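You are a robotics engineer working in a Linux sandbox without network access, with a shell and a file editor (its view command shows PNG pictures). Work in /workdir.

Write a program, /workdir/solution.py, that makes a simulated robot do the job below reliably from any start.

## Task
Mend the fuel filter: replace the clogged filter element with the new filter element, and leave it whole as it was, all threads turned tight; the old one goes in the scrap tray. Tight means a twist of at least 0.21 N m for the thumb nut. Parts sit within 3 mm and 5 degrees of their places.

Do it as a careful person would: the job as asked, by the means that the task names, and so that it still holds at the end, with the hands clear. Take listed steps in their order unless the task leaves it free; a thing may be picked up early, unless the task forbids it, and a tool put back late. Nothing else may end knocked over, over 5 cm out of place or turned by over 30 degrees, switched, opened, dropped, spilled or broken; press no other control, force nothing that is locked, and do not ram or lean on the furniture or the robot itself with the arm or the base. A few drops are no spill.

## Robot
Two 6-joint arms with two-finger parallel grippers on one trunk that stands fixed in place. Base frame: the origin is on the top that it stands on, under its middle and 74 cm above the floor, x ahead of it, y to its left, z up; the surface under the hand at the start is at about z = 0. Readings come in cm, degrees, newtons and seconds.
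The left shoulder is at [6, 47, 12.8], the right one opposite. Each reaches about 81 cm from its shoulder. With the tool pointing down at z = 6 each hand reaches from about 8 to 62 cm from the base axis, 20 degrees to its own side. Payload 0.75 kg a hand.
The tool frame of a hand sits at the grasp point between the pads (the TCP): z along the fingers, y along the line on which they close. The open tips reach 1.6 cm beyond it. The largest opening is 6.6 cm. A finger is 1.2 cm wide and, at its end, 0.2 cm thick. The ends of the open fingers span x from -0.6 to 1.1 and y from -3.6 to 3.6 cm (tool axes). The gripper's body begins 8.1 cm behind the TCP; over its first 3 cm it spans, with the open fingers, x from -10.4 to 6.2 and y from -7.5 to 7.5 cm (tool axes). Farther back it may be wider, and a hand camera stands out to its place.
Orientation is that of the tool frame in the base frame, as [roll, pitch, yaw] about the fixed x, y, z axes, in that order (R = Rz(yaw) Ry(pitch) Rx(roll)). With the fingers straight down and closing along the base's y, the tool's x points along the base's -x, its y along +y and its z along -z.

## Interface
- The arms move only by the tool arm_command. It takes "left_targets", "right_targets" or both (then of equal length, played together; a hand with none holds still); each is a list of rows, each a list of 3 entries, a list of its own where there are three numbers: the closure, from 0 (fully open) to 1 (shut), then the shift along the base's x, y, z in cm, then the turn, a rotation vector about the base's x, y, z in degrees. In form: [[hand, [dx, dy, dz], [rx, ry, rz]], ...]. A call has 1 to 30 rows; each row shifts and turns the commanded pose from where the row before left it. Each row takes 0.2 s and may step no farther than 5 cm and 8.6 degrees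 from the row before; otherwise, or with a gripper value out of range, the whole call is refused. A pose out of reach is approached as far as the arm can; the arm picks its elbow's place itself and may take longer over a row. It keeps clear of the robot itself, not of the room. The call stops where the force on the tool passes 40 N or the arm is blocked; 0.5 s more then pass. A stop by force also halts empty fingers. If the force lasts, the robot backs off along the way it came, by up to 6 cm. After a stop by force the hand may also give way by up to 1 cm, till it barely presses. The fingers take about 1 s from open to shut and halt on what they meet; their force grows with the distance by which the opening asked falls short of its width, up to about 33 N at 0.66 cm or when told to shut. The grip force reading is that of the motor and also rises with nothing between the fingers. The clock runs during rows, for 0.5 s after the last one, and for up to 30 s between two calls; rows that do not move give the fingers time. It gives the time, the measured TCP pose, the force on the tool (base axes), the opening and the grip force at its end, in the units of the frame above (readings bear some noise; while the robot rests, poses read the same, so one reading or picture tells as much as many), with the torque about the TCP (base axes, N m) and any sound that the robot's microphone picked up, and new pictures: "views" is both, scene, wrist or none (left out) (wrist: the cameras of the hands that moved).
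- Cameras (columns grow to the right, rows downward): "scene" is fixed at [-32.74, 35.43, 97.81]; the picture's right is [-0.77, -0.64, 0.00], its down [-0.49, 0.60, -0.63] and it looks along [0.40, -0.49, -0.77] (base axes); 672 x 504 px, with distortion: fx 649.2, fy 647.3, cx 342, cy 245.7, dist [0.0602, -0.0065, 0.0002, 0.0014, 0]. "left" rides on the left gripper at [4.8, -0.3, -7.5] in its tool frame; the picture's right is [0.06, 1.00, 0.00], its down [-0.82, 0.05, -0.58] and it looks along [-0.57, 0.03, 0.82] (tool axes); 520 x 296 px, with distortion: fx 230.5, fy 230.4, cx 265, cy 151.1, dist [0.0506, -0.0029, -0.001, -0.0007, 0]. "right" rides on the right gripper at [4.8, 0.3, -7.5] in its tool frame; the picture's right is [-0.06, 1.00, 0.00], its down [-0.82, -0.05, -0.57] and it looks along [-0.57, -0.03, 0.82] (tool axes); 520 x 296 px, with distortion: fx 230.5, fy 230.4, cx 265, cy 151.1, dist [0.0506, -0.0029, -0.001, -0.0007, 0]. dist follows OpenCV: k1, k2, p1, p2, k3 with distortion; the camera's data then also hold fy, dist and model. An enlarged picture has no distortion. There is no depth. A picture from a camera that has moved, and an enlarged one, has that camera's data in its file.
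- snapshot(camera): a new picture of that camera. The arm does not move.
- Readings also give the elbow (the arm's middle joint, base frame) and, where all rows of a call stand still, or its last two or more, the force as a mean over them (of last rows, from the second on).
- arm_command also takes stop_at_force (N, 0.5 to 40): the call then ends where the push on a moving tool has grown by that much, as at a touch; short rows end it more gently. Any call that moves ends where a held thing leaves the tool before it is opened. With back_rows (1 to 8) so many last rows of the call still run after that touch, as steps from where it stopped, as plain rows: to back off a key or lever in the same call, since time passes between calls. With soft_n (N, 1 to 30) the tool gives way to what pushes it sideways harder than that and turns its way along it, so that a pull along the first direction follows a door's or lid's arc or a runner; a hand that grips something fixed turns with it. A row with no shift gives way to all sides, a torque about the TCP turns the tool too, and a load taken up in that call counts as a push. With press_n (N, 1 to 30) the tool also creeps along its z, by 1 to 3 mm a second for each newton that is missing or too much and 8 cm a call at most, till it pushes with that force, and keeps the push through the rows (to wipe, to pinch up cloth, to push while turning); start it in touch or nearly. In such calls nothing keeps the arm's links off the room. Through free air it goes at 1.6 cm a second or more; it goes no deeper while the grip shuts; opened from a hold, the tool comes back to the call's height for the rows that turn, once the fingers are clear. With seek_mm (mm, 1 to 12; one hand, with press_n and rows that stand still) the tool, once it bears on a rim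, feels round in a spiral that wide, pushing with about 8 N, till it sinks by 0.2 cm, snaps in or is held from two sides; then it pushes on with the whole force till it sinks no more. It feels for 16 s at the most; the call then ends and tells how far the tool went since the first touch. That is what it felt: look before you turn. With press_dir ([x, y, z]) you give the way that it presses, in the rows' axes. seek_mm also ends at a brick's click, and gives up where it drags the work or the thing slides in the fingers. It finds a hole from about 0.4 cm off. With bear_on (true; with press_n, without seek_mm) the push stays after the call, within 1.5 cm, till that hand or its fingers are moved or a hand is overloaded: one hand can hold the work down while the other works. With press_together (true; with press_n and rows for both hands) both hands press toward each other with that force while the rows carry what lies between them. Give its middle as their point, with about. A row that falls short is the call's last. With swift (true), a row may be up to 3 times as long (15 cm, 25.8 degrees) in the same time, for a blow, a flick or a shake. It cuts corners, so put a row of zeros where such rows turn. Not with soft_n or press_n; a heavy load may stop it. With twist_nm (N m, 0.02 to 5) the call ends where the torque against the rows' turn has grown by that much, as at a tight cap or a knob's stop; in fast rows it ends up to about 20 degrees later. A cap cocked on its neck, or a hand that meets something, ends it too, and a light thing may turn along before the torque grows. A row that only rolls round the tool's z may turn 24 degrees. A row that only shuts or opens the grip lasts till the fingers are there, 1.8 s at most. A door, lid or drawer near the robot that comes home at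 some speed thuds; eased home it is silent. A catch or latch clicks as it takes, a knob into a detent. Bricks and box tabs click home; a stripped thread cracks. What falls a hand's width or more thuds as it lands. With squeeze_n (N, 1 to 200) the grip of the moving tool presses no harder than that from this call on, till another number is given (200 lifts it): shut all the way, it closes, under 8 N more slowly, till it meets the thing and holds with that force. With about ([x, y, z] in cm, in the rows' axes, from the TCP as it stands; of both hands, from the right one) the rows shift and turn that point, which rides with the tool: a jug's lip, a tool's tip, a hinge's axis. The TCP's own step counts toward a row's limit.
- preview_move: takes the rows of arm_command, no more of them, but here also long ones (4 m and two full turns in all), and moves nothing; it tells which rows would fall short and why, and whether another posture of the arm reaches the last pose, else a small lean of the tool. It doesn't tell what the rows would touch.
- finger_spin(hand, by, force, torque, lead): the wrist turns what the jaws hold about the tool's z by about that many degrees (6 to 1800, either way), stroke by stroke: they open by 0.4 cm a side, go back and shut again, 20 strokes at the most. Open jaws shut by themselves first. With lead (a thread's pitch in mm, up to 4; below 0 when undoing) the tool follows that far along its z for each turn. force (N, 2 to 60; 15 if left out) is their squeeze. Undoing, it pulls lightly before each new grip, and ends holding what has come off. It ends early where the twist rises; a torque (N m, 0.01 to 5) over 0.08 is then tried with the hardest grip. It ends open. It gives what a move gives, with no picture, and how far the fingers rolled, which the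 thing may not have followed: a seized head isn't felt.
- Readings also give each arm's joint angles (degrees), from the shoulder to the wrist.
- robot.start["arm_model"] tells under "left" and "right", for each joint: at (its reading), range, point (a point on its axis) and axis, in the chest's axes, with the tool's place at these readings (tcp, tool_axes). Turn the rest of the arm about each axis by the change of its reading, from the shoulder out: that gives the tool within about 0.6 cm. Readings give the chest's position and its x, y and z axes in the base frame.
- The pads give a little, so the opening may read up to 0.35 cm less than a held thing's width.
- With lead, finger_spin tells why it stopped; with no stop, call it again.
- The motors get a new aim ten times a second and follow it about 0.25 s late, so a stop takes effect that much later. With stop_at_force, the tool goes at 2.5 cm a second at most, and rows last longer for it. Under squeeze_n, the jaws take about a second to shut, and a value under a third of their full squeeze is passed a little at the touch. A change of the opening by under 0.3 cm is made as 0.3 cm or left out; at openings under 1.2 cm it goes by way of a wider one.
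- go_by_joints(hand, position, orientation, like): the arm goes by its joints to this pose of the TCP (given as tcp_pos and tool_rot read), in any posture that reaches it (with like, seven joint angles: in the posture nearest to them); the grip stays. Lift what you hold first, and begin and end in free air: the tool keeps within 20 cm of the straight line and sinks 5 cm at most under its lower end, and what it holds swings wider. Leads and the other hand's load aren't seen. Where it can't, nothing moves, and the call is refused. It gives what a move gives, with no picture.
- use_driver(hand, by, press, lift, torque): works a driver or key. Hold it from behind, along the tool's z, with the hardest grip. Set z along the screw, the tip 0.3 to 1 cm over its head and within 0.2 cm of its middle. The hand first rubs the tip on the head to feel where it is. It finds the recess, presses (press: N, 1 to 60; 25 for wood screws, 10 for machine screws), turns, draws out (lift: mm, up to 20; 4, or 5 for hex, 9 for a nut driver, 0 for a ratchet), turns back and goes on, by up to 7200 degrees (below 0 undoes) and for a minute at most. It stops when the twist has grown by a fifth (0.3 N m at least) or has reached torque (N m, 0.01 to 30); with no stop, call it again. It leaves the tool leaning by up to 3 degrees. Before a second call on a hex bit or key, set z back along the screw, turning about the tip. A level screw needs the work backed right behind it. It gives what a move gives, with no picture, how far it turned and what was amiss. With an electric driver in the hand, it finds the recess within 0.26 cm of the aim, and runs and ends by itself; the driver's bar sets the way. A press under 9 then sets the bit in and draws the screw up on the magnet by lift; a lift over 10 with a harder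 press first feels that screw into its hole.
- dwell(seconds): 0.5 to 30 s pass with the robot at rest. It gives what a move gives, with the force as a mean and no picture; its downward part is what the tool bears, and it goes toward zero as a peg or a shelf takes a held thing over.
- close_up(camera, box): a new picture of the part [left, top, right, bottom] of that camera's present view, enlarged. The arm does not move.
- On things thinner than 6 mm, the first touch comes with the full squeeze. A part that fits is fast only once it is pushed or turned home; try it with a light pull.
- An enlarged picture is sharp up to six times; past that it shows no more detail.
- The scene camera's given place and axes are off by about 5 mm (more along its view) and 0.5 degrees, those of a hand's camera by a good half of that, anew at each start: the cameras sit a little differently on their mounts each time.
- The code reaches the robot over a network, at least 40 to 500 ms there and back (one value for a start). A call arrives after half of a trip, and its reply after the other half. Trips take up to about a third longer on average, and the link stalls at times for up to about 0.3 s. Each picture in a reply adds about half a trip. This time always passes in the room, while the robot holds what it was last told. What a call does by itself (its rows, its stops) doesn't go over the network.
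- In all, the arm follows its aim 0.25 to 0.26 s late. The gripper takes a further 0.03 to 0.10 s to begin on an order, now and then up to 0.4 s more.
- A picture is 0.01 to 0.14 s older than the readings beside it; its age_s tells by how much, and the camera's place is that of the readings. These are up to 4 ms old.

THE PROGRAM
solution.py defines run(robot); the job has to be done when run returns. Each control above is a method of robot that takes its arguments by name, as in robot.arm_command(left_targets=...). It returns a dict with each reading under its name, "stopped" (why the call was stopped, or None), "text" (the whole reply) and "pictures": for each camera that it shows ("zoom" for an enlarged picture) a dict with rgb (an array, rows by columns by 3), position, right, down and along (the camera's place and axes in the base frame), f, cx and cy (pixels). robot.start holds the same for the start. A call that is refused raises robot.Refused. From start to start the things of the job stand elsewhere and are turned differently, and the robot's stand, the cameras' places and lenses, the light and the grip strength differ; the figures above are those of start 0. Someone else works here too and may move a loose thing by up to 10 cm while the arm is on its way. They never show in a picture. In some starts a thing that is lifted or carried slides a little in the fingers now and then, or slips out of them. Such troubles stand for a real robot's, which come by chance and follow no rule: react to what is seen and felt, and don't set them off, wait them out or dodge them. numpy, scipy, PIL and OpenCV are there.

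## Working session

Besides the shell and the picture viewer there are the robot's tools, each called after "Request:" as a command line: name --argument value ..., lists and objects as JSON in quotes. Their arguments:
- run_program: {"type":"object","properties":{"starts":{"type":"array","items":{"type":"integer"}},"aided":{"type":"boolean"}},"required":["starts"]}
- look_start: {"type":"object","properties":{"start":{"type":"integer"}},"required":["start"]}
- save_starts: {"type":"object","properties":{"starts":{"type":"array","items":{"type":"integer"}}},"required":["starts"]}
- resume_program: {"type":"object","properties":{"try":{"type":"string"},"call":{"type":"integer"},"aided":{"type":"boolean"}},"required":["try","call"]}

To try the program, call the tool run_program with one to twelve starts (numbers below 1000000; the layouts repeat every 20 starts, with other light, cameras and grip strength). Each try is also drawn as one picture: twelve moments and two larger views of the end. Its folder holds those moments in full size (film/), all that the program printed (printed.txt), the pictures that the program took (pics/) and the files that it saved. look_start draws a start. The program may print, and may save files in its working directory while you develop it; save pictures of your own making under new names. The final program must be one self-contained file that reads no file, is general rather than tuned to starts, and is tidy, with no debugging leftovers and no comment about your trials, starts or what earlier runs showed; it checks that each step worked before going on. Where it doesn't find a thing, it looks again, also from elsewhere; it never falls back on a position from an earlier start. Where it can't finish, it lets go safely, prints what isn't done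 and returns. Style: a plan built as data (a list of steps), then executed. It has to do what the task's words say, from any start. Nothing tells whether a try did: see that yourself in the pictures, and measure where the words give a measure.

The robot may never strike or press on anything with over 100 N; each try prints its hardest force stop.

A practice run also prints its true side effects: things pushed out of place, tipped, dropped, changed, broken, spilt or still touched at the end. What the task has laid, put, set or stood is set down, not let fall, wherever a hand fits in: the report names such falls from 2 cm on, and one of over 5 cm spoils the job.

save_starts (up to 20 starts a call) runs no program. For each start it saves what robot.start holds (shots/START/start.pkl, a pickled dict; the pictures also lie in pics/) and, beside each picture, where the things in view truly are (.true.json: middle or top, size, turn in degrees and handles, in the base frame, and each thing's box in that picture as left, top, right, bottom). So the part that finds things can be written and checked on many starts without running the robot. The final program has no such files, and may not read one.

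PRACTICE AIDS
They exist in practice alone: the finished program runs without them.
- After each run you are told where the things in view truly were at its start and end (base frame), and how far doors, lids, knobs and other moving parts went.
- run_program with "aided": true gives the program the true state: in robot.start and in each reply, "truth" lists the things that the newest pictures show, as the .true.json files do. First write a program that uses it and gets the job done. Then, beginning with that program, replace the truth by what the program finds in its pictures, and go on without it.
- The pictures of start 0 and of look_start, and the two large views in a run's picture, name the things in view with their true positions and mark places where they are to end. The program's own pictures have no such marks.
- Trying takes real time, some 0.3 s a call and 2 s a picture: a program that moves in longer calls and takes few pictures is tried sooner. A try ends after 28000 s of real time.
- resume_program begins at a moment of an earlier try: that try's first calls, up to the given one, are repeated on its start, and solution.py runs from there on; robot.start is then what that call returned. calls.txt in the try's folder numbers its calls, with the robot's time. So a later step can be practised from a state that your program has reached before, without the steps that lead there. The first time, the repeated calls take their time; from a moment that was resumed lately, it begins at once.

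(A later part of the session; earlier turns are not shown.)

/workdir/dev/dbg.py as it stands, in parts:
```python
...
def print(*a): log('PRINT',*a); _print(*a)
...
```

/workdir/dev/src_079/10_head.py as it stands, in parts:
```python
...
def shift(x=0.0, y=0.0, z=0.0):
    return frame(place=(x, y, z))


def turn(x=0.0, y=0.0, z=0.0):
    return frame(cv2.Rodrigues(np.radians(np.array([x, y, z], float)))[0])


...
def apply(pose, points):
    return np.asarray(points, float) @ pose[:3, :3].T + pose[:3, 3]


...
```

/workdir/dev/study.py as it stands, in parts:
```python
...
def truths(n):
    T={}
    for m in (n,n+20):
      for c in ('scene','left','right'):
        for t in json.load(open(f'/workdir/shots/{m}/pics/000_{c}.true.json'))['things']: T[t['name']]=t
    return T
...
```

```bash
cd /workdir && cat src/10_head.py; cat dev/study.py; cat dev/feas.py; cat dev/t48.py; cat dev/t49.py
```

```text
"""Replace the element of a fuel filter: nut off, cover off, elements swapped, cover on, nut tight.

Lengths are in cm and angles in degrees. Poses are 4 x 4 matrices in the base frame.
"""
from collections import namedtuple
from itertools import product

import cv2
import numpy as np
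from numpy.linalg import inv, norm
from scipy.ndimage import maximum_filter1d
from scipy.optimize import least_squares
from scipy.sparse.csgraph import dijkstra
from scipy.spatial.transform import Rotation


class Trouble(Exception):
    """A step did not work out, but may be tried again."""


# ---------------------------------------------------------------- geometry

UP = np.array([0.0, 0.0, 1.0])


def unit(v):
    return v / (norm(v, axis=-1, keepdims=True) + 1e-12)


def frame(rotation=None, place=(0, 0, 0)):
    pose = np.eye(4)
    pose[:3, 3] = place
    if rotation is not None:
        pose[:3, :3] = rotation
    return pose


def shift(x=0.0, y=0.0, z=0.0):
    return frame(place=(x, y, z))


def turn(x=0.0, y=0.0, z=0.0):
    return frame(cv2.Rodrigues(np.radians(np.array([x, y, z], float)))[0])


def from_vector(v):
    """The pose with this shift and rotation vector."""
    return shift(*v[:3]) @ turn(*v[3:])


def to_vector(pose):
    return np.r_[pose[:3, 3], Rotation.from_matrix(pose[:3, :3]).as_rotvec(degrees=True)]


def change(a, b):
    """The shift and the turn, both in base axes, that lead from pose a to pose b."""
    return to_vector(frame(b[:3, :3] @ a[:3, :3].T, b[:3, 3] - a[:3, 3]))


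def changed(pose, v):
    return frame(turn(*v[3:])[:3, :3] @ pose[:3, :3], pose[:3, 3] + v[:3])


def apply(pose, points):
    return np.asarray(points, float) @ pose[:3, :3].T + pose[:3, 3]


def axes_frame(axes, place):
    u, _, vt = np.linalg.svd(np.array(axes, float).T)
    return frame(u @ vt, place)


def bearing(v):
    return np.degrees(np.arctan2(v[1], v[0]))


def heading(angle):
    return np.array([np.cos(np.radians(angle)), np.sin(np.radians(angle)), 0.0])


def wrap(angle):
    return (angle + 180) % 360 - 180


def lean(pose):
    """The angle between the pose's z and the upright."""
    return np.degrees(np.arccos(np.clip(pose[2, 2], -1, 1)))


def swing(a, b):
    """The least rotation that takes direction a to direction b."""
    return frame(Rotation.align_vectors([b], [a])[0].as_matrix())


def straight(corners, pace):
    """Poses along straight lines through the corners, the first left out, at most pace cm or 7 degrees apart."""
    poses = []
    for a, b in zip(corners, corners[1:]):
        step = change(a, b)
        count = int(max(norm(step[:3]) / pace, norm(step[3:]) / 7)) + 1
        poses += [changed(a, step * (k + 1) / count) for k in range(count)]
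    return poses


def apart(a, b):
    """The level distance between two poses."""
    return norm(a[:2, 3] - b[:2, 3])


def yaw_of(pose):
    """The bearing square to the pose's y: for a hand, the way that its camera looks."""
    return bearing(pose[:2, 1]) - 90


def hand_pose(place, yaw, tilt=0.0):
    """Fingers down, the camera looking toward yaw, the tips raised that way by tilt."""
    return shift(*place) @ turn(z=yaw) @ turn(y=180 - tilt)


# study.py SRC out n layouts... : planner on random fallen poses; no-grip cases and depth in the true leaflet
import sys
src=sys.argv[1]
exec(open('/workdir/dev/feas.py').read().split("if __name__")[0].replace('/workdir/src/',src+'/'))
def truths(n):
    T={}
    for m in (n,n+20):
      for c in ('scene','left','right'):
        for t in json.load(open(f'/workdir/shots/{m}/pics/000_{c}.true.json'))['things']: T[t['name']]=t
    return T
STATES=pickle.load(open('/workdir/dev/states.pkl','rb'))
STEP=dict(nut='start the thumb nut on its thread',cover='put the cover on',new='put the new element in')
LE=dict(nut=[0,180,90],cover=[0,90,90,139.4,180],new=[90])
_st=Hand.stance; CACHE={}
def _cst(s,part,poses,grip,*a):
    k=(s.arm.side,poses[:2].round(4).tobytes(),len(poses),grip.hold.tobytes(),grip.opening,a)
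    if k not in CACHE: CACHE[k]=_st(s,part,poses,grip,*a)
    return CACHE[k]
Hand.stance=_cst
def board_gap(Lp,pts):
    x=apply(inv(Lp),pts); ins=(abs(x[:,0])<22)&(abs(x[:,1])<11)&(x[:,1]>-12)
    return (np.where(x[ins,1]+9.65<16.6,(x[ins,2]-(x[ins,1]+9.65)*1.6)*0.53,x[ins,2]-26.5)).min() if ins.any() else 9
def spots(job,key,n,Lp,seed=0):
    rng=np.random.default_rng(seed); b=job.bench; p=b.parts[key]; p.state=LOST; F=b.filter[:3,3]; ob=b.obstacles(); out=[]
    while len(out)<n:
        spot=F+rng.normal(0,11,3)*(1,1,0); l=LE[key][rng.integers(len(LE[key]))]
        pose=shift(*spot[:2],b.floor(spot))@turn(z=rng.uniform(0,360))@p.postures(l,360)[0]
        pts=apply(pose,np.vstack([Lathe.spun(c,np.arange(12)*np.pi/6) for c in p.shape.corners]))
        if clearance(pts,ob)<0.05 or b.behind(spot)<-27 or len({b.floor(x) for x in pts})>1 or (Lp is not None and (board_gap(Lp,pts)<0.1 or apply(inv(Lp),spot)[1]>-9)): continue
        out.append((spot,l,pose))
    return out
if __name__=='__main__':
  n=int(sys.argv[3]); R=[]; keys=os.environ.get('KEYS','nut,cover,new').split(',')
  for lay in map(int,sys.argv[4:]):
    run,st=STATES[lay]; T=truths(lay)
    for key in keys:
        job=restore(Rb,f'{run}/state_{st[STEP[key]]}.pkl'); b=job.bench; p=b.parts[key]; CACHE.clear(); t0=time.time()
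        b.rear=-1 if lay==19 else 1
        for h in job.hands: h.barred=[]
        b.fixtures=b.fixtures[:3]
        off=b.filter[:2,3]-T['thumb nut']['centre'][:2]; L=T.get('leaflet')
        Lp=shift(*(np.array(L['centre'][:2])+off))@turn(z=L['yaw']) if L else None
        goals=[b.filter@shift(z=STUD_TOP if key=='nut' else p.seat)]
        suits=(lambda h,g: h is job.main and g.tilt==0) if key=='nut' else (lambda h,g: g.tilt in range(31))
        line=''
        for spot,l,pose in spots(job,key,n,Lp):
            p.state,p.pose=LOOSE,pose; used=[]; gap=9; res='L'; first=None
            for k in range(6):
                try: hand,grip,place=job.next_move(p,goals,suits,used)
                except Trouble: res='X'; break
                for where in (p.pose,place):
                    s=hand.stance(p,hand.alike(p,where),grip) or hand.stance(p,hand.alike(p,where,range(-135,136,5)),grip)
                    if s is None: continue
                    first=first or (hand.arm.side,grip.tilt,round(180-lean(s.pose)),round(s.effort,1))
                    if Lp is not None: gap=min([gap]+[board_gap(Lp,apply(s.pose@q,hand_bulk(grip.opening))) for q in (shift(),standoff(p,grip.hold)@shift(z=-2))])
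                if place is goals[0]: res=str(k); break
                used.append(place); p.pose=place
            R.append(dict(lay=lay,key=key,spot=spot,lean=l,pose=pose,res=res,gap=gap,first=first,F=b.filter[:3,3])); line+=res if gap>-0.5 else '!' if gap<-2.5 else '~'
        print(lay,key,line,f'{time.time()-t0:.0f}s',flush=True)
  pickle.dump(R,open(sys.argv[2],'wb'))
# feas.py state.pkl key lean [n] : where a first grip exists
import glob,json,pickle,os,sys,time
os.chdir('/tmp'); exec(''.join(open(f).read() for f in sorted(glob.glob('/workdir/src/*.py'))+['/workdir/dev/dbg.py'])); os.chdir('/workdir'); print=_print
class Rb: start={}; Refused=Exception
def cases(job,key,leans,n,seed=0):
    rng=np.random.default_rng(seed); b=job.bench; p=b.parts[key]; p.state=LOST; F=b.filter[:3,3]; ob=b.obstacles(); out=[]
    while len(out)<n:
        spot=F+(-4,0,0)+rng.normal(0,14,3)*(1,1,0); l=leans[rng.integers(len(leans))]
        pose=shift(*spot[:2],b.floor(spot))@turn(z=rng.uniform(0,360))@p.postures(l,360)[0]
        pts=apply(pose,np.vstack([Lathe.spun(c,np.arange(12)*np.pi/6) for c in p.shape.corners]))
        if clearance(pts,ob)<0.05 or spot[0]<F[0]-27 or spot[0]>F[0]+15 or len({b.floor(x) for x in pts})>1: continue
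        out.append((spot,l,pose))
    return out
if __name__=='__main__':
  for path in sys.argv[2:]:
    job=restore(Rb,path); b=job.bench; line=path.split('/')[1]
    for key,leans in (('nut',[90]),('cover',[90]),('new',[90])):
        p=b.parts[key]; st=p.state,p.pose; R=[]
        for spot,l,pose in cases(job,key,leans,int(sys.argv[1])):
            p.state,p.pose=LOOSE,pose
            R.append(min([s.effort for h in job.hands for A in [h.alike(p,pose)] for g in p.grips for s in [h.stance(p,A,g.hold)] if s],default=np.inf))
        p.state,p.pose=st; R=np.array(R); line+=f' | {key}{leans[0]:.0f} {np.isinf(R).mean():.2f} {((R>15)&~np.isinf(R)).mean():.2f}'
    print(line,flush=True)
import sys; sys.argv=['x','/workdir/dev/src_079']
exec(open('/workdir/dev/study.py').read().split("if __name__=='__main__'")[0])
R=pickle.load(open('/tmp/a0.pkl','rb'))+pickle.load(open('/tmp/a1.pkl','rb'))
ims=[]
for lay in (13,16,3,5,0,4,2,17):
    run,st=STATES[lay]; T=truths(lay); job=restore(Rb,f"{run}/state_{st[STEP['nut']]}.pkl"); b=job.bench
    off=b.filter[:2,3]-T['thumb nut']['centre'][:2]; L=T['leaflet']; Lp=shift(*(np.array(L['centre'][:2])+off))@turn(z=L['yaw'])
    g=table_grid((-20,-50),(65,45),0.2); room=b.table.room(g.reshape(-1,3)).reshape(g.shape[:2])
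    im=cv2.cvtColor(np.where(room>0,200,90).astype(np.uint8),cv2.COLOR_GRAY2BGR)
    px=lambda p:(int((p[1]+50)/0.2),int((p[0]+20)/0.2))
    c=apply(Lp,[(-22,-9.65,0),(22,-9.65,0),(22,9.65,0),(-22,9.65,0)]); cv2.polylines(im,[np.array([px(p) for p in c])],True,(255,0,0),1)
    cv2.circle(im,px(b.filter[:3,3]),19,(0,0,0),2); cv2.circle(im,px((0,0)),22,(0,0,0),1)
    for r in R:
        if r['lay']==lay:
            col=(0,0,0) if r['res']=='X' else (0,0,255) if r['gap']<-2.5 else (0,160,255) if r['gap']<-0.5 else (0,160,0)
            cv2.drawMarker(im,px(r['spot']),col,dict(nut=cv2.MARKER_CROSS,cover=cv2.MARKER_SQUARE,new=cv2.MARKER_TRIANGLE_UP)[r['key']],7,1 if col==(0,160,0) else 2)
    im=np.ascontiguousarray(im[::-1,::-1]); cv2.putText(im,str(lay),(5,20),0,.7,(255,0,255),2); ims.append(im)
cv2.imwrite('/workdir/pics/m.png',np.vstack([np.hstack(ims[:4]),np.hstack(ims[4:])]))
import sys; sys.argv=['x','/workdir/dev/src_079']
exec(open('/workdir/dev/study.py').read().split("if __name__=='__main__'")[0])
R=pickle.load(open('/tmp/a0.pkl','rb'))+pickle.load(open('/tmp/a1.pkl','rb'))
for lay in (13,16,5,0):
  for key in ('nut','cover','new'):
    run,st=STATES[lay]; T=truths(lay); job=restore(Rb,f"{run}/state_{st[STEP[key]]}.pkl"); b=job.bench; p=b.parts[key]; CACHE.clear(); b.fixtures=b.fixtures[:3]
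    for h in job.hands: h.barred=[]
    off=b.filter[:2,3]-T['thumb nut']['centre'][:2]; L=T['leaflet']; Lp=shift(*(np.array(L['centre'][:2])+off))@turn(z=L['yaw'])
    goals=[b.filter@shift(z=STUD_TOP if key=='nut' else p.seat)]
    suits=(lambda h,g: h is job.main and g.tilt==0) if key=='nut' else (lambda h,g: g.tilt in range(31))
    for r in [r for r in R if r['lay']==lay and r['key']==key and r['gap']<-2.5][:4]:
        p.state,p.pose=LOOSE,r['pose']; used=[]; line=f"{lay} {key} {r['spot'][:2].round()} {r['lean']}:"
        for k in range(6):
            try: hand,grip,place=job.next_move(p,goals,suits,used)
            except Trouble: break
            for nm,where in (('pick',p.pose),('put',place)):
                s=hand.stance(p,hand.alike(p,where),grip); P=[apply(s.pose@q,hand_bulk(grip.opening)) for q in (shift(),standoff(p,grip.hold)@shift(z=-2))]
                g=[board_gap(Lp,x) for x in P]
                if min(g)<-0.5: line+=f" [{k} {nm} {hand.arm.side[0]} at {where[:2,3].round()} tilt {180-lean(s.pose):.0f} eff {s.effort:.0f} gap {g[0]:.1f},{g[1]:.1f} risk {b.risk(P[0]):.1f},{b.risk(P[1]):.1f}]"
            if place is goals[0]: break
            used.append(place); p.pose=place
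        print(line,flush=True)
```

```bash
cd /workdir && python3 dev/ends.py 080; ls -la pics/ends_080.png; cat dev/ends.py
```

```text
-rw-r--r-- 1 agent agent 2036819 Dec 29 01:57 pics/ends_080.png
import cv2,glob,sys,numpy as np
ims=[]
for r in sorted(glob.glob(f'/workdir/runs/{sys.argv[1]}_*')):
    im=cv2.imread(sorted(glob.glob(r+'/film/*.png'))[-1]); im=cv2.resize(im,(480,360),interpolation=cv2.INTER_AREA)
    cv2.putText(im,r[-4:],(5,20),0,0.7,(255,0,255),2); ims.append(im)
while len(ims)%4: ims.append(0*ims[0])
cv2.imwrite('/workdir/pics/ends_'+sys.argv[1]+'.png',np.vstack([np.hstack(ims[k:k+4]) for k in range(0,len(ims),4)]))
```

View /workdir/pics/ends_080.png

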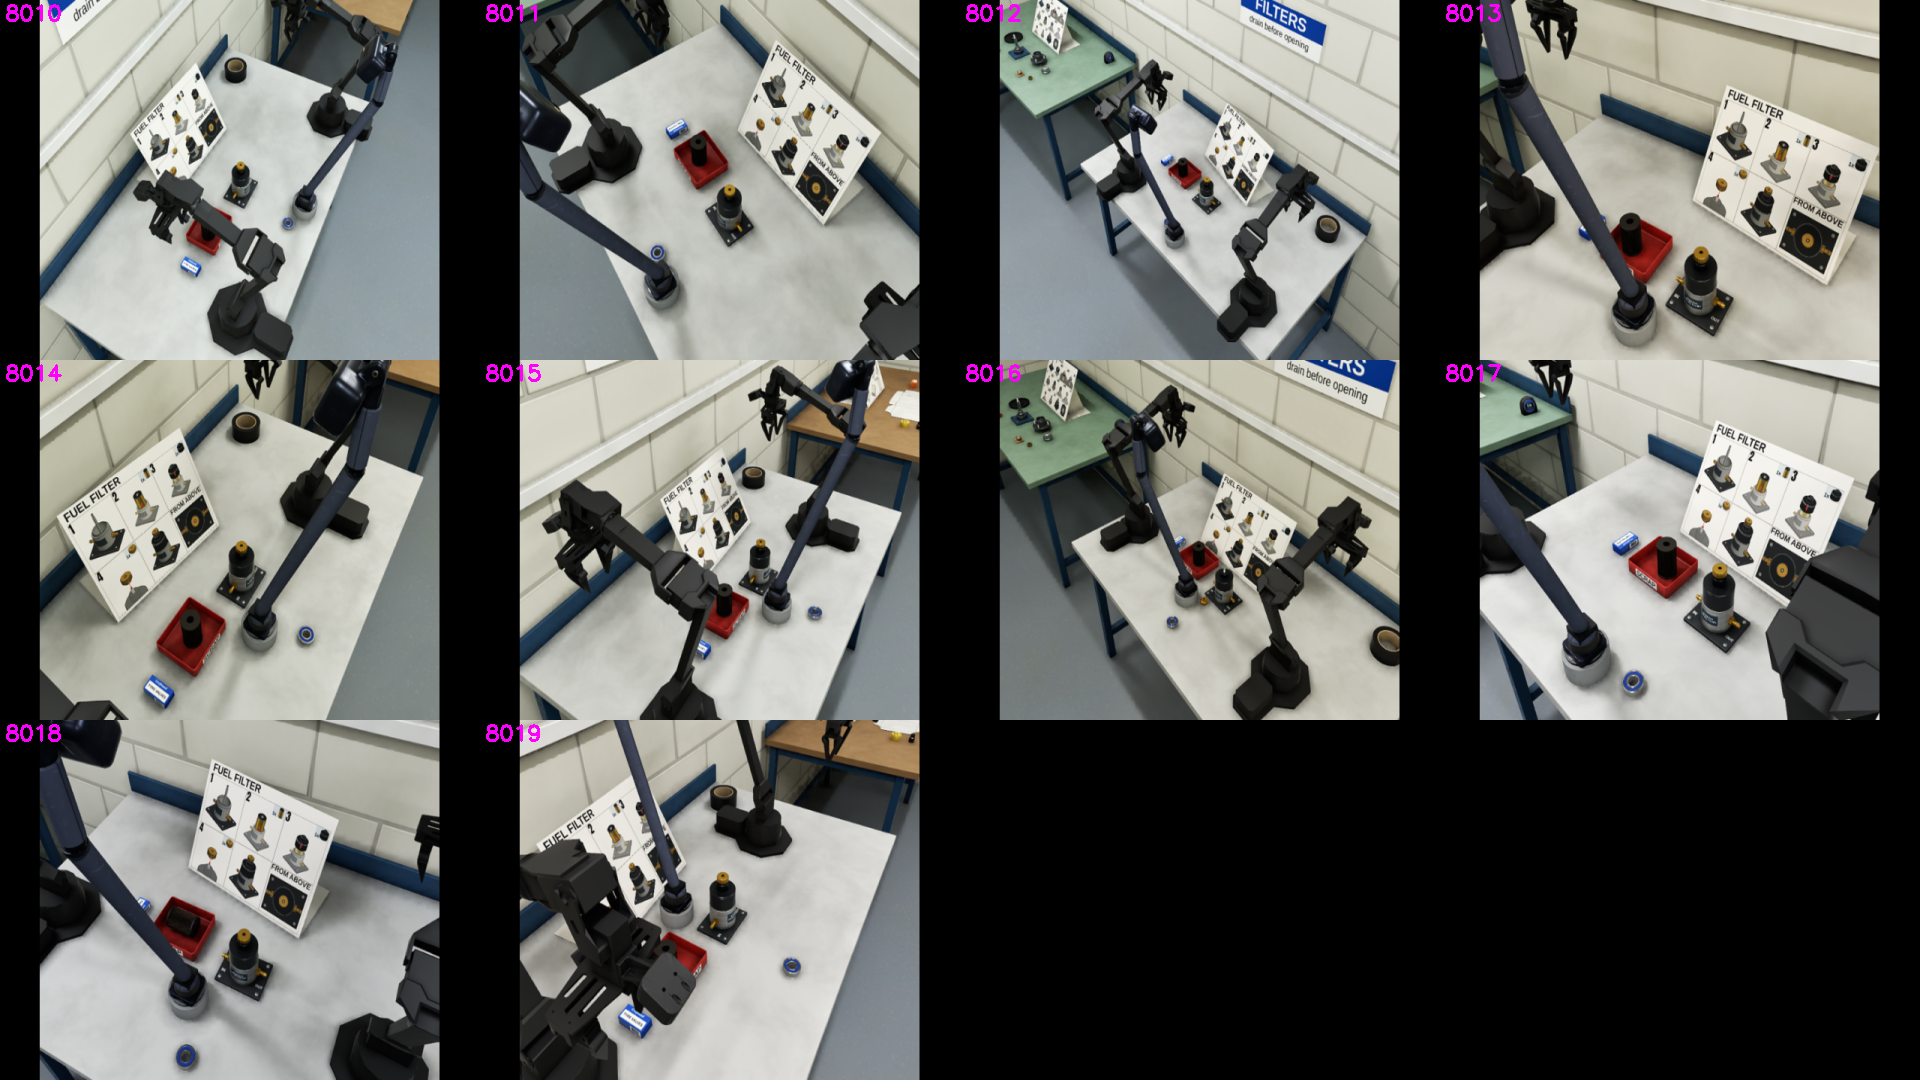

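```bash
cd /workdir && cat > dev/t50.py <<'EOF'
import sys; sys.argv=['x','/workdir/dev/src_079']
exec(open('/workdir/dev/study.py').read().split("if __name__=='__main__'")[0])
for lay in range(20):
    T=truths(lay); F=np.array(T['thumb nut']['centre'][:2]); L=T.get('leaflet')
    if not L: print(lay,'no leaflet',F); continue
    Lp=shift(*L['centre'][:2])@turn(z=L['yaw']); 
    print(lay,'F',F,'L',L['centre'],L.get('size'),'yaw',L['yaw'],'filter in leaflet frame',apply(inv(Lp),(*F,0))[:2].round(1),'tray',apply(inv(Lp),(*T['scrap tray']['centre'][:2],0))[:2].round(1) if 'scrap tray' in T else None, 'tray yaw',T['scrap tray']['yaw'] if 'scrap tray' in T else None)
print(T.keys())
EOF
python3 dev/t50.py
```

```text
0 F [ 12. -10.] L [40.3, -6.0, 13.3] [42.0, 19.3, 26.5] yaw -72.0 filter in leaflet frame [ -4.9 -28.2] tray None tray yaw None
1 F [27.  5.] L [59.1, -1.5, 13.3] [42.0, 19.3, 26.5] yaw -94.0 filter in leaflet frame [ -4.2 -32.5] tray [-25.4 -30.9] tray yaw -90.0
2 F [27.  5.] L [54.0, 9.1, 13.3] [42.0, 19.3, 26.5] yaw -86.0 filter in leaflet frame [  2.2 -27.2] tray [-18.5 -22.8] tray yaw -90.0
3 F [ 27. -15.] L [45.0, -26.3, 13.3] [42.0, 19.3, 26.5] yaw -92.0 filter in leaflet frame [-10.7 -18.4] tray None tray yaw None
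4 F [27.  5.] L [50.0, -3.0, 13.3] [42.0, 19.3, 26.5] yaw -92.0 filter in leaflet frame [ -7.2 -23.3] tray [-28.3 -21. ] tray yaw -90.0
5 F [ 17. -15.] L [42.8, -26.3, 13.3] [42.0, 19.3, 26.5] yaw -101.0 filter in leaflet frame [ -6.2 -27.5] tray None tray yaw None
6 F [27.  5.] L [54.5, 0.1, 13.3] [42.0, 19.3, 26.5] yaw -82.0 filter in leaflet frame [ -8.7 -26.6] tray [-29.1 -20.7] tray yaw -90.0
7 F [ 12. -10.] L [41.5, -21.7, 13.3] [42.0, 19.3, 26.5] yaw -77.0 filter in leaflet frame [-18.  -26.1] tray None tray yaw None
8 F [ 12. -10.] L [40.4, -16.1, 13.3] [42.0, 19.3, 26.5] yaw -90.0 filter in leaflet frame [ -6.1 -28.4] tray None tray yaw None
9 F [ 27. -15.] L [53.7, -14.4, 13.3] [42.0, 19.3, 26.5] yaw -93.0 filter in leaflet frame [  2.  -26.6] tray None tray yaw None
10 F [27.  5.] L [58.3, 1.5, 13.3] [42.0, 19.3, 26.5] yaw -95.0 filter in leaflet frame [ -0.8 -31.5] tray [-21.9 -30.3] tray yaw -90.0
11 F [27.  5.] L [58.4, 8.2, 13.3] [42.0, 19.3, 26.5] yaw -86.0 filter in leaflet frame [  1.  -31.5] tray [-19.7 -27.1] tray yaw -90.0
12 F [27.  5.] L [54.0, 6.7, 13.3] [42.0, 19.3, 26.5] yaw -101.0 filter in leaflet frame [  6.8 -26.2] tray [-14.4 -27.2] tray yaw -90.0
13 F [ 12. -10.] L [42.2, -13.7, 13.3] [42.0, 19.3, 26.5] yaw -102.0 filter in leaflet frame [  2.7 -30.3] tray None tray yaw None
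14 F [ 12. -10.] L [41.7, -3.5, 13.3] [42.0, 19.3, 26.5] yaw -99.0 filter in leaflet frame [ 11.1 -28.3] tray None tray yaw None
15 F [ 12. -10.] L [39.0, -15.6, 13.3] [42.0, 19.3, 26.5] yaw -88.0 filter in leaflet frame [ -6.5 -26.8] tray None tray yaw None
16 F [ 12. -10.] L [33.6, -0.6, 13.3] [42.0, 19.3, 26.5] yaw -88.0 filter in leaflet frame [  8.6 -21.9] tray None tray yaw None
17 F [ 27. -15.] L [52.8, -8.5, 13.3] [42.0, 19.3, 26.5] yaw -94.0 filter in leaflet frame [  8.3 -25.3] tray None tray yaw None
18 F [ 12. -10.] L [40.5, -1.3, 13.3] [42.0, 19.3, 26.5] yaw -101.0 filter in leaflet frame [ 14.  -26.3] tray None tray yaw None
19 no leaflet [13.  5.]
dict_keys(['new filter element', 'filter cover', 'thumb nut', 'scrap', 'ball bearing', 'scrap tray', 'valve pack'])
```

```bash
cd /workdir && cat dev/dbg.py | head -80; ls runs | awk -F_ '{print $1}' | uniq -c | tail -30 | tr '\n' ' '; for r in $(ls runs | awk -F_ '{print $1}' | uniq | tail -30); do echo -n "$r:$(ls runs/${r}_*/state_5.pkl 2>/dev/null | wc -l) "; done
```

```text
import time as _time, pickle as _pickle, os as _os, io as _io
_LOG=open('log.txt','a'); np.set_printoptions(precision=2,suppress=True,linewidth=220)
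_L={}
_print=print
def log(*a): _print(f"[{_L['link'].reply['clock']:.0f}s #{_L.get('n',0)}]" if 'link' in _L else '',*[round(float(x),2) if isinstance(x,(float,np.floating)) else x for x in a],file=_LOG,flush=True)
def print(*a): log('PRINT',*a); _print(*a)
_call=Link.call
def _c(self,name,**k):
    _L['link']=self; _L['n']=_L.get('n',0)+1
    try: r=_call(self,name,**k)
    except Trouble: _L['n']-=1; raise
    if r.get('stopped'): log('STOPPED',name,r['stopped'])
    for key in r:
        if 'sound' in key or 'heard' in key: log('SOUND',key,r[key])
    if 'reach' in r['text'] or 'would meet' in r['text']: log('TEXT',[l for l in r['text'].split('\n') if 'reach' in l or 'would meet' in l])
    if name in('close_up','snapshot'): _L['pic']=_L['n']; _L['npic']=_L.get('npic',0)+1
    return r
Link.call=_c
_View=View.__init__
def _vi(self,*a): _View(self,*a); self.n=_L.get('pic',0); self.truth=_L['link'].reply.get('truth') if 'link' in _L else None
View.__init__=_vi
_fit=fit
def _shapes(): return {id(v):k for k,v in globals().items() if isinstance(v,(Lathe,Flat))}
def fit(view,model,pose,freedom,pivot,search=0.0,reach=0.4,others=()):
    f=_fit(view,model,pose,freedom,pivot,search,reach,others)
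    _L['fit']=f; _L['d']=change(pose@pivot,f.pose@pivot); _L.setdefault('fits',[]).append((round(float(f.support),2),_L['d'].round(2).tolist()))
    if _L.get('nosave'): return f
    _os.makedirs('fits',exist_ok=True); _L['k']=_L.get('k',0)+1; name=f"fits/{view.n:03d}_{_L['k']:03d}"
    im=np.ascontiguousarray(view.rgb[...,::-1]); rows=outline(view,model,f.pose,others)
    if len(rows):
        px,n=in_picture(view,rows,f.pose); off,cl=nearest_edges(view,px,n,rows[:,9],2.0); ok=view.shows(px)
        for p,o,c in zip(px[ok],off[ok],cl[ok]): cv2.circle(im,(int(round(p[0])),int(round(p[1]))),1,(0,255,0) if c>.15 and abs(o)<1.3 else (0,0,255),-1)
    cv2.putText(im,f'{name[5:]} {f.support:.2f} {f.count}',(80,12),0,.4,(255,0,255)); cv2.imwrite(name+'.jpg',im)
    names=_shapes()
    _pickle.dump(dict(pic=view.n,cam=view.pose,K=view.matrix,dist=view.distortion,blind=np.packbits(view.blind>0),model=[(names.get(id(s),'F'),z) for s,z in model],pose=pose,freedom=freedom,pivot=pivot,search=search,reach=reach,
        others=[(names.get(id(s)),p) for s,p in others],out=f.pose,support=f.support,truth=view.truth),open(name+'.pkl','wb'))
    return f
def truth(name):
    for t in _L['link'].reply.get('truth',[]):
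        if t['name']==name: return t
_NAMES={'thumb nut':'thumb nut','cover':'filter cover','clogged element':'clogged filter element','new element':'new filter element'}
def _tr(part):
    t=truth(_NAMES[part.name])
    return 'true -' if not t else f"true {t['centre']} tilt {t.get('tilt')} yaw {t.get('yaw')}"
def _ps(part,pose): return f"{part.middle(pose)} lean {lean(pose):.0f} to {bearing(pose[:3,2]):.0f}"
def _wrap(cls,name,after=None,before=None):
    f=getattr(cls,name)
    def g(self,*a,**k):
        if before: before(self,*a,**k)
        r=f(self,*a,**k)
        if after: after(self,r,*a,**k)
        return r
    setattr(cls,name,g)
_seen={}
def _watch(self,r,name,**k):
    if 'truth' in r and name in('snapshot','close_up'):
        for t in r['truth']:
            c=np.array(t.get('centre',t.get('top'))); o=_seen.get(t['name']); _seen[t['name']]=c
            if o is not None and norm(c-o)>.25 and t['name'] not in [_NAMES[h.part.name] for h in _L['job'].hands if h.part]: log('   TRUTH moved',t['name'],o,'->',c,'tilt',t.get('tilt'))
_wrap(Link,'call',_watch)
def _job(self,r,robot):
    _L['job']=self; _L['link']=self.scene.link
    for t in robot.start.get('truth',[]): _seen[t['name']]=np.array(t.get('centre',t.get('top')))
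_wrap(Job,'__init__',_job)
def _globals(): return {k:v for k,v in globals().items() if isinstance(v,(Lathe,Flat)) or (isinstance(v,type) and k in('Job','Bench','Table','Part','Hand','Arm','Camera','Link','Thread','Grip')) or k.endswith('_PIECES')}
def save_state(job):
    ids={id(v):k for k,v in _globals().items()}; ids[id(job.scene.link.robot)]='robot'
    class P(_pickle.Pickler):
        def persistent_id(s,o): return ids.get(id(o))
    P(open(f"state_{_L.get('n',0)}.pkl",'wb')).dump(job)
def restore(robot,path):
    Bench.rear=1
    G=dict(_globals(),robot=robot)
    class U(_pickle.Unpickler):
        def persistent_load(s,k): return G[k]
    job=U(open(path,'rb')).load(); job.scene.link.reply.update(robot.start); _L['job']=job; _L['link']=job.scene.link; _L['n']=int(path.split('_')[-1][:-4])
    for h in job.hands: h.arm.__dict__.setdefault("given_mount",h.arm.mount); h.__dict__.setdefault("barred",[]); h.arm.__dict__.setdefault("hemmed_in",False)
    for k,p in make_parts().items():
        q=job.bench.parts[k]; q.leans,q.perches,q.grips,q.upright,q.makeshifts=p.leans,p.perches,p.grips,p.upright,p.makeshifts
    return job
      1 051       1 052       2 053       2 054       1 055       1 056      12 057      12 058       2 059       2 060      12 061       1 062       1 063       1 064      12 065      12 066       1 067      10 068      10 069       1 070       1 071       1 072      10 073      10 074      10 075       1 076       4 077       4 078      10 079      10 080 051:0 052:0 053:0 054:0 055:0 056:0 057:0 058:0 059:0 060:0 061:0 062:0 063:0 064:0 065:0 066:0 067:0 068:0 069:0 070:0 071:0 072:0 073:0 074:0 075:0 076:0 077:0 078:0 079:0 080:0 
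```

```bash
cd /workdir && python3 - <<'EOF'
import glob,collections,os
c=collections.Counter(p.split('/')[1].split('_')[0] for p in {os.path.dirname(f) for f in glob.glob('runs/*/state_*.pkl')})
print(sorted(c.items()))
EOF
ls runs/080_start8010 runs/080_start8010/pics | head -60; sed -n 80,140p dev/dbg.py; cat runs/080_start8010/printed.txt
```

```text
[('028', 3), ('029', 12), ('032', 2), ('033', 12), ('034', 2), ('035', 12), ('036', 12), ('037', 3), ('038', 12), ('042', 3), ('043', 4), ('044', 4), ('045', 12), ('047', 1), ('049', 12), ('050', 12), ('051', 1), ('052', 1), ('053', 2), ('054', 2), ('055', 1), ('056', 1), ('057', 12), ('059', 2), ('060', 2), ('061', 12), ('062', 1), ('063', 1), ('064', 1), ('066', 12), ('067', 1), ('070', 1), ('072', 1), ('073', 10), ('076', 1), ('077', 4), ('078', 4)]
runs/080_start8010:
calls.txt
film
film.png
pics
printed.txt
solution.py

runs/080_start8010/pics:
000_left.json
000_left.png
000_right.json
000_right.png
000_scene.json
000_scene.png
004_scene.json
004_scene.png
009_left.json
009_left.png
011_zoom.json
011_zoom.png
012_zoom.json
012_zoom.png
015_zoom.json
015_zoom.png
018_zoom.json
018_zoom.png
020_zoom.json
020_zoom.png
022_zoom.json
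022_zoom.png
025_left.json
025_left.png
029_left.json
029_left.png
032_left.json
032_left.png
035_scene.json
035_scene.png
038_left.json
038_left.png
041_scene.json
041_scene.png
045_right.json
045_right.png
047_zoom.json
047_zoom.png
048_zoom.json
048_zoom.png
051_zoom.json
051_zoom.png
054_zoom.json
054_zoom.png
056_zoom.json
056_zoom.png
057_zoom.json
057_zoom.png
060_zoom.json
060_zoom.png
063_zoom.json
    return job
_co=carry_out
def carry_out(job,step):
    log('=====',step.title)
    try: save_state(job)
    except Exception as e: log('no state',e)
    return _co(job,step)
def _fs(): return f"sup {_L['fit'].support:.2f} d {_L['d']}"
_wrap(Calibration,'add_filter',lambda s,r,v,f: log('  cal filter',round(f.support,2),f.count,'state',s.state,'misfit',abs(s.misfit(s.state)[21:]).max()))
_wrap(Calibration,'add_fingers',lambda s,r,v,f: log('  cal fingers',_fs()))
_wrap(Hand,'calibrate',lambda s,r: log(' calibrated',s.arm.side,s.filter[:3,3],yaw_of(s.filter),'true',(truth('filter cover') or {}).get('centre')))
_wrap(Hand,'measure',lambda s,r,p,d: log('  measure',p.name,d,r,max(_L['fits'][-2:]),_ps(p,p.pose),_tr(p)))
_wrap(Hand,'measure_hold',lambda s,r: log('  hold',s.part.name,[f[0] for f in _L['fits'][-6:]],'d',change(s.grip.hold@inv(s.grip.hold)@shift(z=PINCH),s.hold@inv(s.grip.hold)@shift(z=PINCH)),_ps(s.part,s.arm.pose()@s.hold),_tr(s.part)))
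_wrap(Hand,'seated',lambda s,r,p: log('  seated',p.name,r,_L['fits'][-2:],_tr(p)))
_wrap(Hand,'travel',lambda s,r,g: log('  travel',s.arm.side,g[:3,3],'tilt',round(180-lean(g)),'j6',round(s.arm.joints()[5]),'err',change(g,s.arm.pose())))
_wrap(Hand,'settle',lambda s,r,g,w=0: log('  settle',change(g,s.arm.pose()),'F',s.arm.value('contact_force')))
_wrap(Hand,'shut_on',lambda s,r,p,h: log(' closed',p.name,s.arm.value('width'),s.arm.value('grip_force')))
_wrap(Hand,'release',lambda s,r,st: log(' released',r.name,st,_ps(r,r.pose)))
def _nm(s,r,part,goals,suits,*u): log(' next move',part.name,r[0].arm.side,'grip tilt',r[1].tilt,'w',r[1].width,'to',_ps(part,r[2]),'goal' if any(r[2] is g for g in goals) else 'STOP',f"cpu {_time.process_time()-_L['t0']:.1f}")
_wrap(Job,'next_move',_nm,lambda *a:_L.update(t0=_time.process_time()))
def _lo(s,g,*a,**k): _L['lo']=(g,[])
def _lo2(s,r,g,*a,**k):
    R=np.array(_L.pop('lo')[1]); log('  advance ->',r,'n',len(R),'end',R[-1,:3],'Fz',R[:,5].round().astype(int).tolist(),'Fxy',R[-1,3:5])
_wrap(Hand,'advance',_lo2,_lo)
def _fo(s,r,*a,**k):
    if 'lo' in _L: _L['lo'][1].append(np.r_[change(_L['lo'][0],s.pose())[:3],s.value('contact_force')])
_wrap(Arm,'follow',_fo)
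def _ro(s,r,angle,*a,**k):
    if s.closure==1: log('  roll',round(angle),'j6',round(s.joints()[5]),s.pose()[:3,3],'lean',np.degrees(s.pose()[:2,2]),'F',s.value('contact_force'),'Mz',float(s.value('moment')[2]),'w',s.value('width'))
_wrap(Arm,'roll',_ro)
_wrap(Thread,'comes_off',lambda s,r: log('  comes off',r,s.arm.pose()[2,3]))
_wrap(Job,'find_tray',lambda s,r,*a: log(' tray',s.bench.tray[:3,3],yaw_of(s.bench.tray),[(truth('scrap') or {}).get(k) for k in('top','yaw')]))
def _map(s,r):
    cv2.imwrite('table.png',cv2.resize(s.bench.table.bare[::-1,::-1]*255,None,fx=2,fy=2,interpolation=0))
_wrap(Job,'map_table',_map)
_ma=matches
def matches(view,pieces,postures,*a,**k):
    r=_ma(view,pieces,postures,*a,**k)
    if len(a)<2: log('  matches',[(round(float(m.score),2),m.pose[:2,3].round(1).tolist()) for m in r[:3]])
    return r
_ju=judge
def judge(views,part,guess,*a):
    _L['nosave']=True; r=_ju(views,part,guess,*a); _L['nosave']=False; _L.setdefault('ju',[]).append((r.score,guess,r.pose,[f[0] for f in _L['fits'][-3:]],(views,part,guess,*a))); return r
def _ins(s,r,p,n):
    J=sorted(_L.pop('ju',[]),key=lambda j:-j[0]); shown=[]
    for j in J:
        if len(shown)<3 and all(lean(inv(j[2])@o)>30 for o in shown):
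            shown.append(j[2]); log('   judge',_ps(p,j[2]),'score',j[0],j[3])
    if J: _ju(*J[0][4])
    if J: _pickle.dump(dict(views=[(v.n,v.pose,np.packbits(v.blind>0)) for v in J[0][4][0]],part=p.name,near=n,perched=J[0][4][3],filter=s.filter,truth=truth(_NAMES[p.name]),known=s.bench.pieces(),best=J[0][2]),open(f"inspect_{_L['n']}.pkl",'wb'))
    log(' inspected',p.name,n,r,_ps(p,p.pose) if r else '',_tr(p))
_wrap(Hand,'inspect',_ins)

PLAN[:]=[st._replace(action=getattr(Job,st.action.__name__)) for st in PLAN]
start the thumb nut on its thread: the thumb nut is not where it was
Done: the filter is whole and tight with the new element, and the old one is in the scrap tray.
```

```bash
cd /workdir && python3 dev/t48.py; cat src/40_arm.py | sed -n 1,194p
```

```text
# ---------------------------------------------------------------- arms

JOINTS = [0, 1, 3, 4, 5, 6]
LEAST_BEND = 10.0  # the wrist is kept from lining up with the forearm
STILL = np.array([0.06, 0.12, 0.15, 0.12, 0.15, 0.2])


class Arm:
    """One arm, driven in true poses.

    Its joints read off by `offsets`, and friction keeps each `slack` behind its aim.
    Both are learnt while it works.
    """

    def __init__(self, link, side):
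        self.link, self.side = link, side
        start = link.reply
        model = start["arm_model"][side]
        chest = axes_frame(start["chest axes"], start["chest position"])
        self.zero = np.array(model["at"])[JOINTS]
        self.limits = np.array(model["range"])[JOINTS]
        self.limits[4, 0] = LEAST_BEND
        self.points = apply(chest, model["point"])[JOINTS]
        self.axes = unit(np.array(model["axis"])[JOINTS] @ chest[:3, :3].T)
        self.home = chest @ axes_frame(model["tool_axes"], model["tcp"])
        self.shoulder = self.points[1]
        self.wrist = apply(inv(self.home), self.points[4])
        self.span = norm(self.points[2] - self.shoulder) + norm(self.points[4] - self.points[2])
        self.roll_sign = np.sign(self.axes[5] @ self.home[:3, 2])
        self.offsets = np.zeros(6)
        self.slack = np.array([0.25, 0.7, 0.6, 0.2, 0.15, 0.3])
        self.way, self.bias = np.zeros(6), np.zeros(6)
        self.goal, self.moved = self.joints(), np.zeros(6, bool)
        self.mount = self.given_mount = inv(self.reading()) @ given_pose(link.robot.start["pictures"][side])
        self.aim = self.holding(self.joints())
        self.closure, self.emptied, self.hemmed_in = 0.0, False, False

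    def value(self, name):
        return np.array(self.link.reply[f"{self.side}_{name}"])

    def reading(self):
        rotation = Rotation.from_euler("xyz", self.value("tool_rot"), degrees=True)
        return frame(rotation.as_matrix(), self.value("tcp_pos"))

    def joints(self):
        """The joint readings, refined by the finer reading of the tool's place."""
        joints = self.value("joint angles")[JOINTS]
        pose, jacobian = self.chain(joints)
        weights = np.array([10, 10, 10, 1, 1, 1])
        rows = np.r_[jacobian * weights[:, None], np.eye(6)]
        errors = np.r_[change(pose, self.reading()) * weights, np.zeros(6)]
        return joints + np.linalg.lstsq(rows, errors, rcond=None)[0]

    def chain(self, joints):
        """The tool's pose and the arm's Jacobian at these joint angles."""
        pose, axes, points = np.eye(4), [], []
        for axis, point, angle in zip(self.axes, self.points, joints - self.zero):
            axes.append(pose[:3, :3] @ axis)
            points.append(apply(pose, point))
            rotation = cv2.Rodrigues(axis * np.radians(angle))[0]
            pose = pose @ frame(rotation, point - rotation @ point)
        pose = pose @ self.home
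        levers = np.radians(np.cross(axes, pose[:3, 3] - np.array(points)))
        return pose, np.c_[levers, axes].T

    def pose(self):
        return self.chain(self.joints() + self.offsets)[0]

    def holding(self, joints):
        """The command under which the arm, sagging at shoulder and elbow, rests at these readings."""
        reach = norm(apply(self.chain(joints)[0], self.wrist)[:2] - self.shoulder[:2])
        return self.chain(joints - np.array([0, 0.034 * reach - 0.55, 0.7, 0, 0, 0]))[0]

    def facing(self, place):
        return bearing(np.asarray(place)[:2] - self.shoulder[:2])

    def rolled(self):
        """The wrist's roll about the tool's z."""
        return self.joints()[5] * self.roll_sign

    def spare(self, pose):
        """How much farther than to this pose the arm could stretch."""
        return self.span - norm(apply(pose, self.wrist) - self.shoulder)

    def leeway(self, joints):
        """How far the joints are from their limits."""
        return min((joints - self.limits[:, 0]).min(), (self.limits[:, 1] - joints).min())

    def solve(self, pose, near=None):
        """The joint readings at a pose, elbow up, or just short of it at full stretch; None if out of reach."""
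        wrist, short = apply(pose, self.wrist), max(0.0, 0.8 - self.spare(pose))
        if short > 2:
            return None
        pose = shift(*short * unit(self.shoulder - wrist)) @ pose
        joints = near
        if near is None:
            waist = wrap(self.facing(wrist) - self.facing(self.points[4])) * self.axes[0, 2]
            joints = np.array([self.zero[0] + waist, 15, 70, 0, 80, 0])
            joints[5] = to_vector(inv(self.chain(joints)[0]) @ pose)[5] * self.roll_sign
        for _ in range(25):
            reached, jacobian = self.chain(joints + self.offsets)
            error = change(reached, pose)
            if norm(error) < 0.01:
                joints = wrap(joints) if near is None else joints
                return joints if self.leeway(joints) > 2 else None
            step = np.linalg.lstsq(jacobian, error, rcond=None)[0]
            joints = joints + step * min(1.0, 30 / abs(step).max())
        return None

    def play(self, aims, **options):
        """Command these poses, one a row. True if the arm went through all of them."""
        rows = []
        for aim in aims:
            step = change(self.aim, aim)
            count = int(max(norm(step[:3]) / 4.9, norm(step[3:]) / 8.4)) + 1
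            rows += [[self.closure, (step[:3] / count).tolist(), (step[3:] / count).tolist()]] * count
            self.aim = aim
        return self.send(rows, **options)

    def send(self, rows, **options):
        for first in range(0, len(rows), 30):
            targets = {f"{self.side}_targets": rows[first:first + 30]}
            reply = self.link.call("arm_command", **targets, **options)
            self.emptied, self.hemmed_in = "left the tool" in str(reply["stopped"]), "robot's body" in reply["text"]
            if reply["stopped"] or "out of reach" in reply["text"]:
                self.aim = self.holding(self.joints())
                return False
        return True

    def follow(self, poses, **options):
        """Go through these poses, each joint's aim leading it by its slack. True if the arm went through."""
        aims, last = [], self.joints()
        self.goal, self.moved = last, np.zeros(6, bool)
        for pose in poses:
            self.goal = self.solve(pose, self.goal)
            if self.goal is None:
                raise Trouble(f"the {self.side} arm cannot reach {pose[:3, 3].round(1)}")
            moving = abs(self.goal - last) > STILL
            self.way = np.where(moving, np.sign(self.goal - last), self.way)
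            last, self.moved = np.where(moving, self.goal, last), self.moved | moving
            aims.append(self.holding(self.goal + self.bias + self.way * self.slack))
        return self.play(aims, **options)

    def learn(self):
        """After a short move through free air, correct slack and bias by where the joints came to rest."""
        error = np.clip(self.joints() - self.goal, -0.5, 0.5)
        self.slack = np.clip(self.slack - 0.3 * error * self.way * self.moved, 0.05, 1.5)
        self.bias = np.clip(self.bias - 0.3 * error, -0.8, 0.8)

    def relax(self):
        """Stop pushing."""
        self.way = np.zeros(6)
        self.play([self.holding(self.joints() + self.bias)])

    def trim(self):
        """In free air, rock the joints ever less, so that they come to rest on their aim."""
        centre = self.joints() + self.bias
        pose, jacobian = self.chain(centre)
        way = np.sign(np.linalg.solve(jacobian, np.r_[0, 0, 0, heading(self.facing(pose[:3, 3]) + 45)]))
        sizes = [1.0, 1.0, -1.0, -1.0, 0.8, 0.8, -0.65, -0.65, 0.5, 0.5, -0.4, -0.4, 0.2, 0.0]
        through = self.play([self.holding(centre + size * way * (1.6 * self.slack + 0.3)) for size in sizes])
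        self.aim, self.way, self.bias = self.holding(self.joints()), np.zeros(6), np.zeros(6)
        return through

    def between(self, start, goal):
        """Poses on the way that the joints take from start to goal."""
        first, last = self.solve(start, self.joints()), self.solve(goal)
        if first is None or last is None:
            raise Trouble(f"the {self.side} arm cannot reach {goal[:3, 3].round(1)}")
        count = int((abs(last - first) / (3, 3, 4, 6, 6, 7)).max()) + 2
        return [self.chain(joints + self.offsets)[0] for joints in np.linspace(first, last, count)]

    def swung(self, pose, ahead, up):
        """The pose, moved about this far ahead and up by waist and shoulder alone."""
        lever = pose[:3, 3] - self.shoulder
        rise = np.cross(heading(self.facing(apply(pose, self.wrist))), UP) * up / max(norm(lever[:2]), 15)
        sweep = -UP * np.sign(lever[1]) * ahead / max(abs(lever[1]), 15)
        rotation = turn(*np.degrees(sweep)) @ turn(*np.degrees(rise))
        return shift(*self.shoulder) @ rotation @ shift(*-self.shoulder) @ pose

    def grip(self, width):
        """Set the fingers to this opening; 0 shuts them. Returns the opening that they end at."""
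        self.closure = float(np.clip(1 - width / OPEN_WIDTH, 0, 1))
        self.play([self.aim] * 2)
        return float(self.value("width"))

    def roll(self, angle, pace=23.0, rest=0, **options):
        """Roll about the tool's own axis, then stand still for some rows. True if the arm went through."""
        count = int(abs(angle) / pace) + 1
        rows = [[self.closure, [0, 0, 0], (self.aim[:3, 2] * angle / count).tolist()]] * count
        self.aim = self.aim @ turn(z=angle)
        return self.send(rows + [[self.closure, [0, 0, 0], [0, 0, 0]]] * rest, **options)
```

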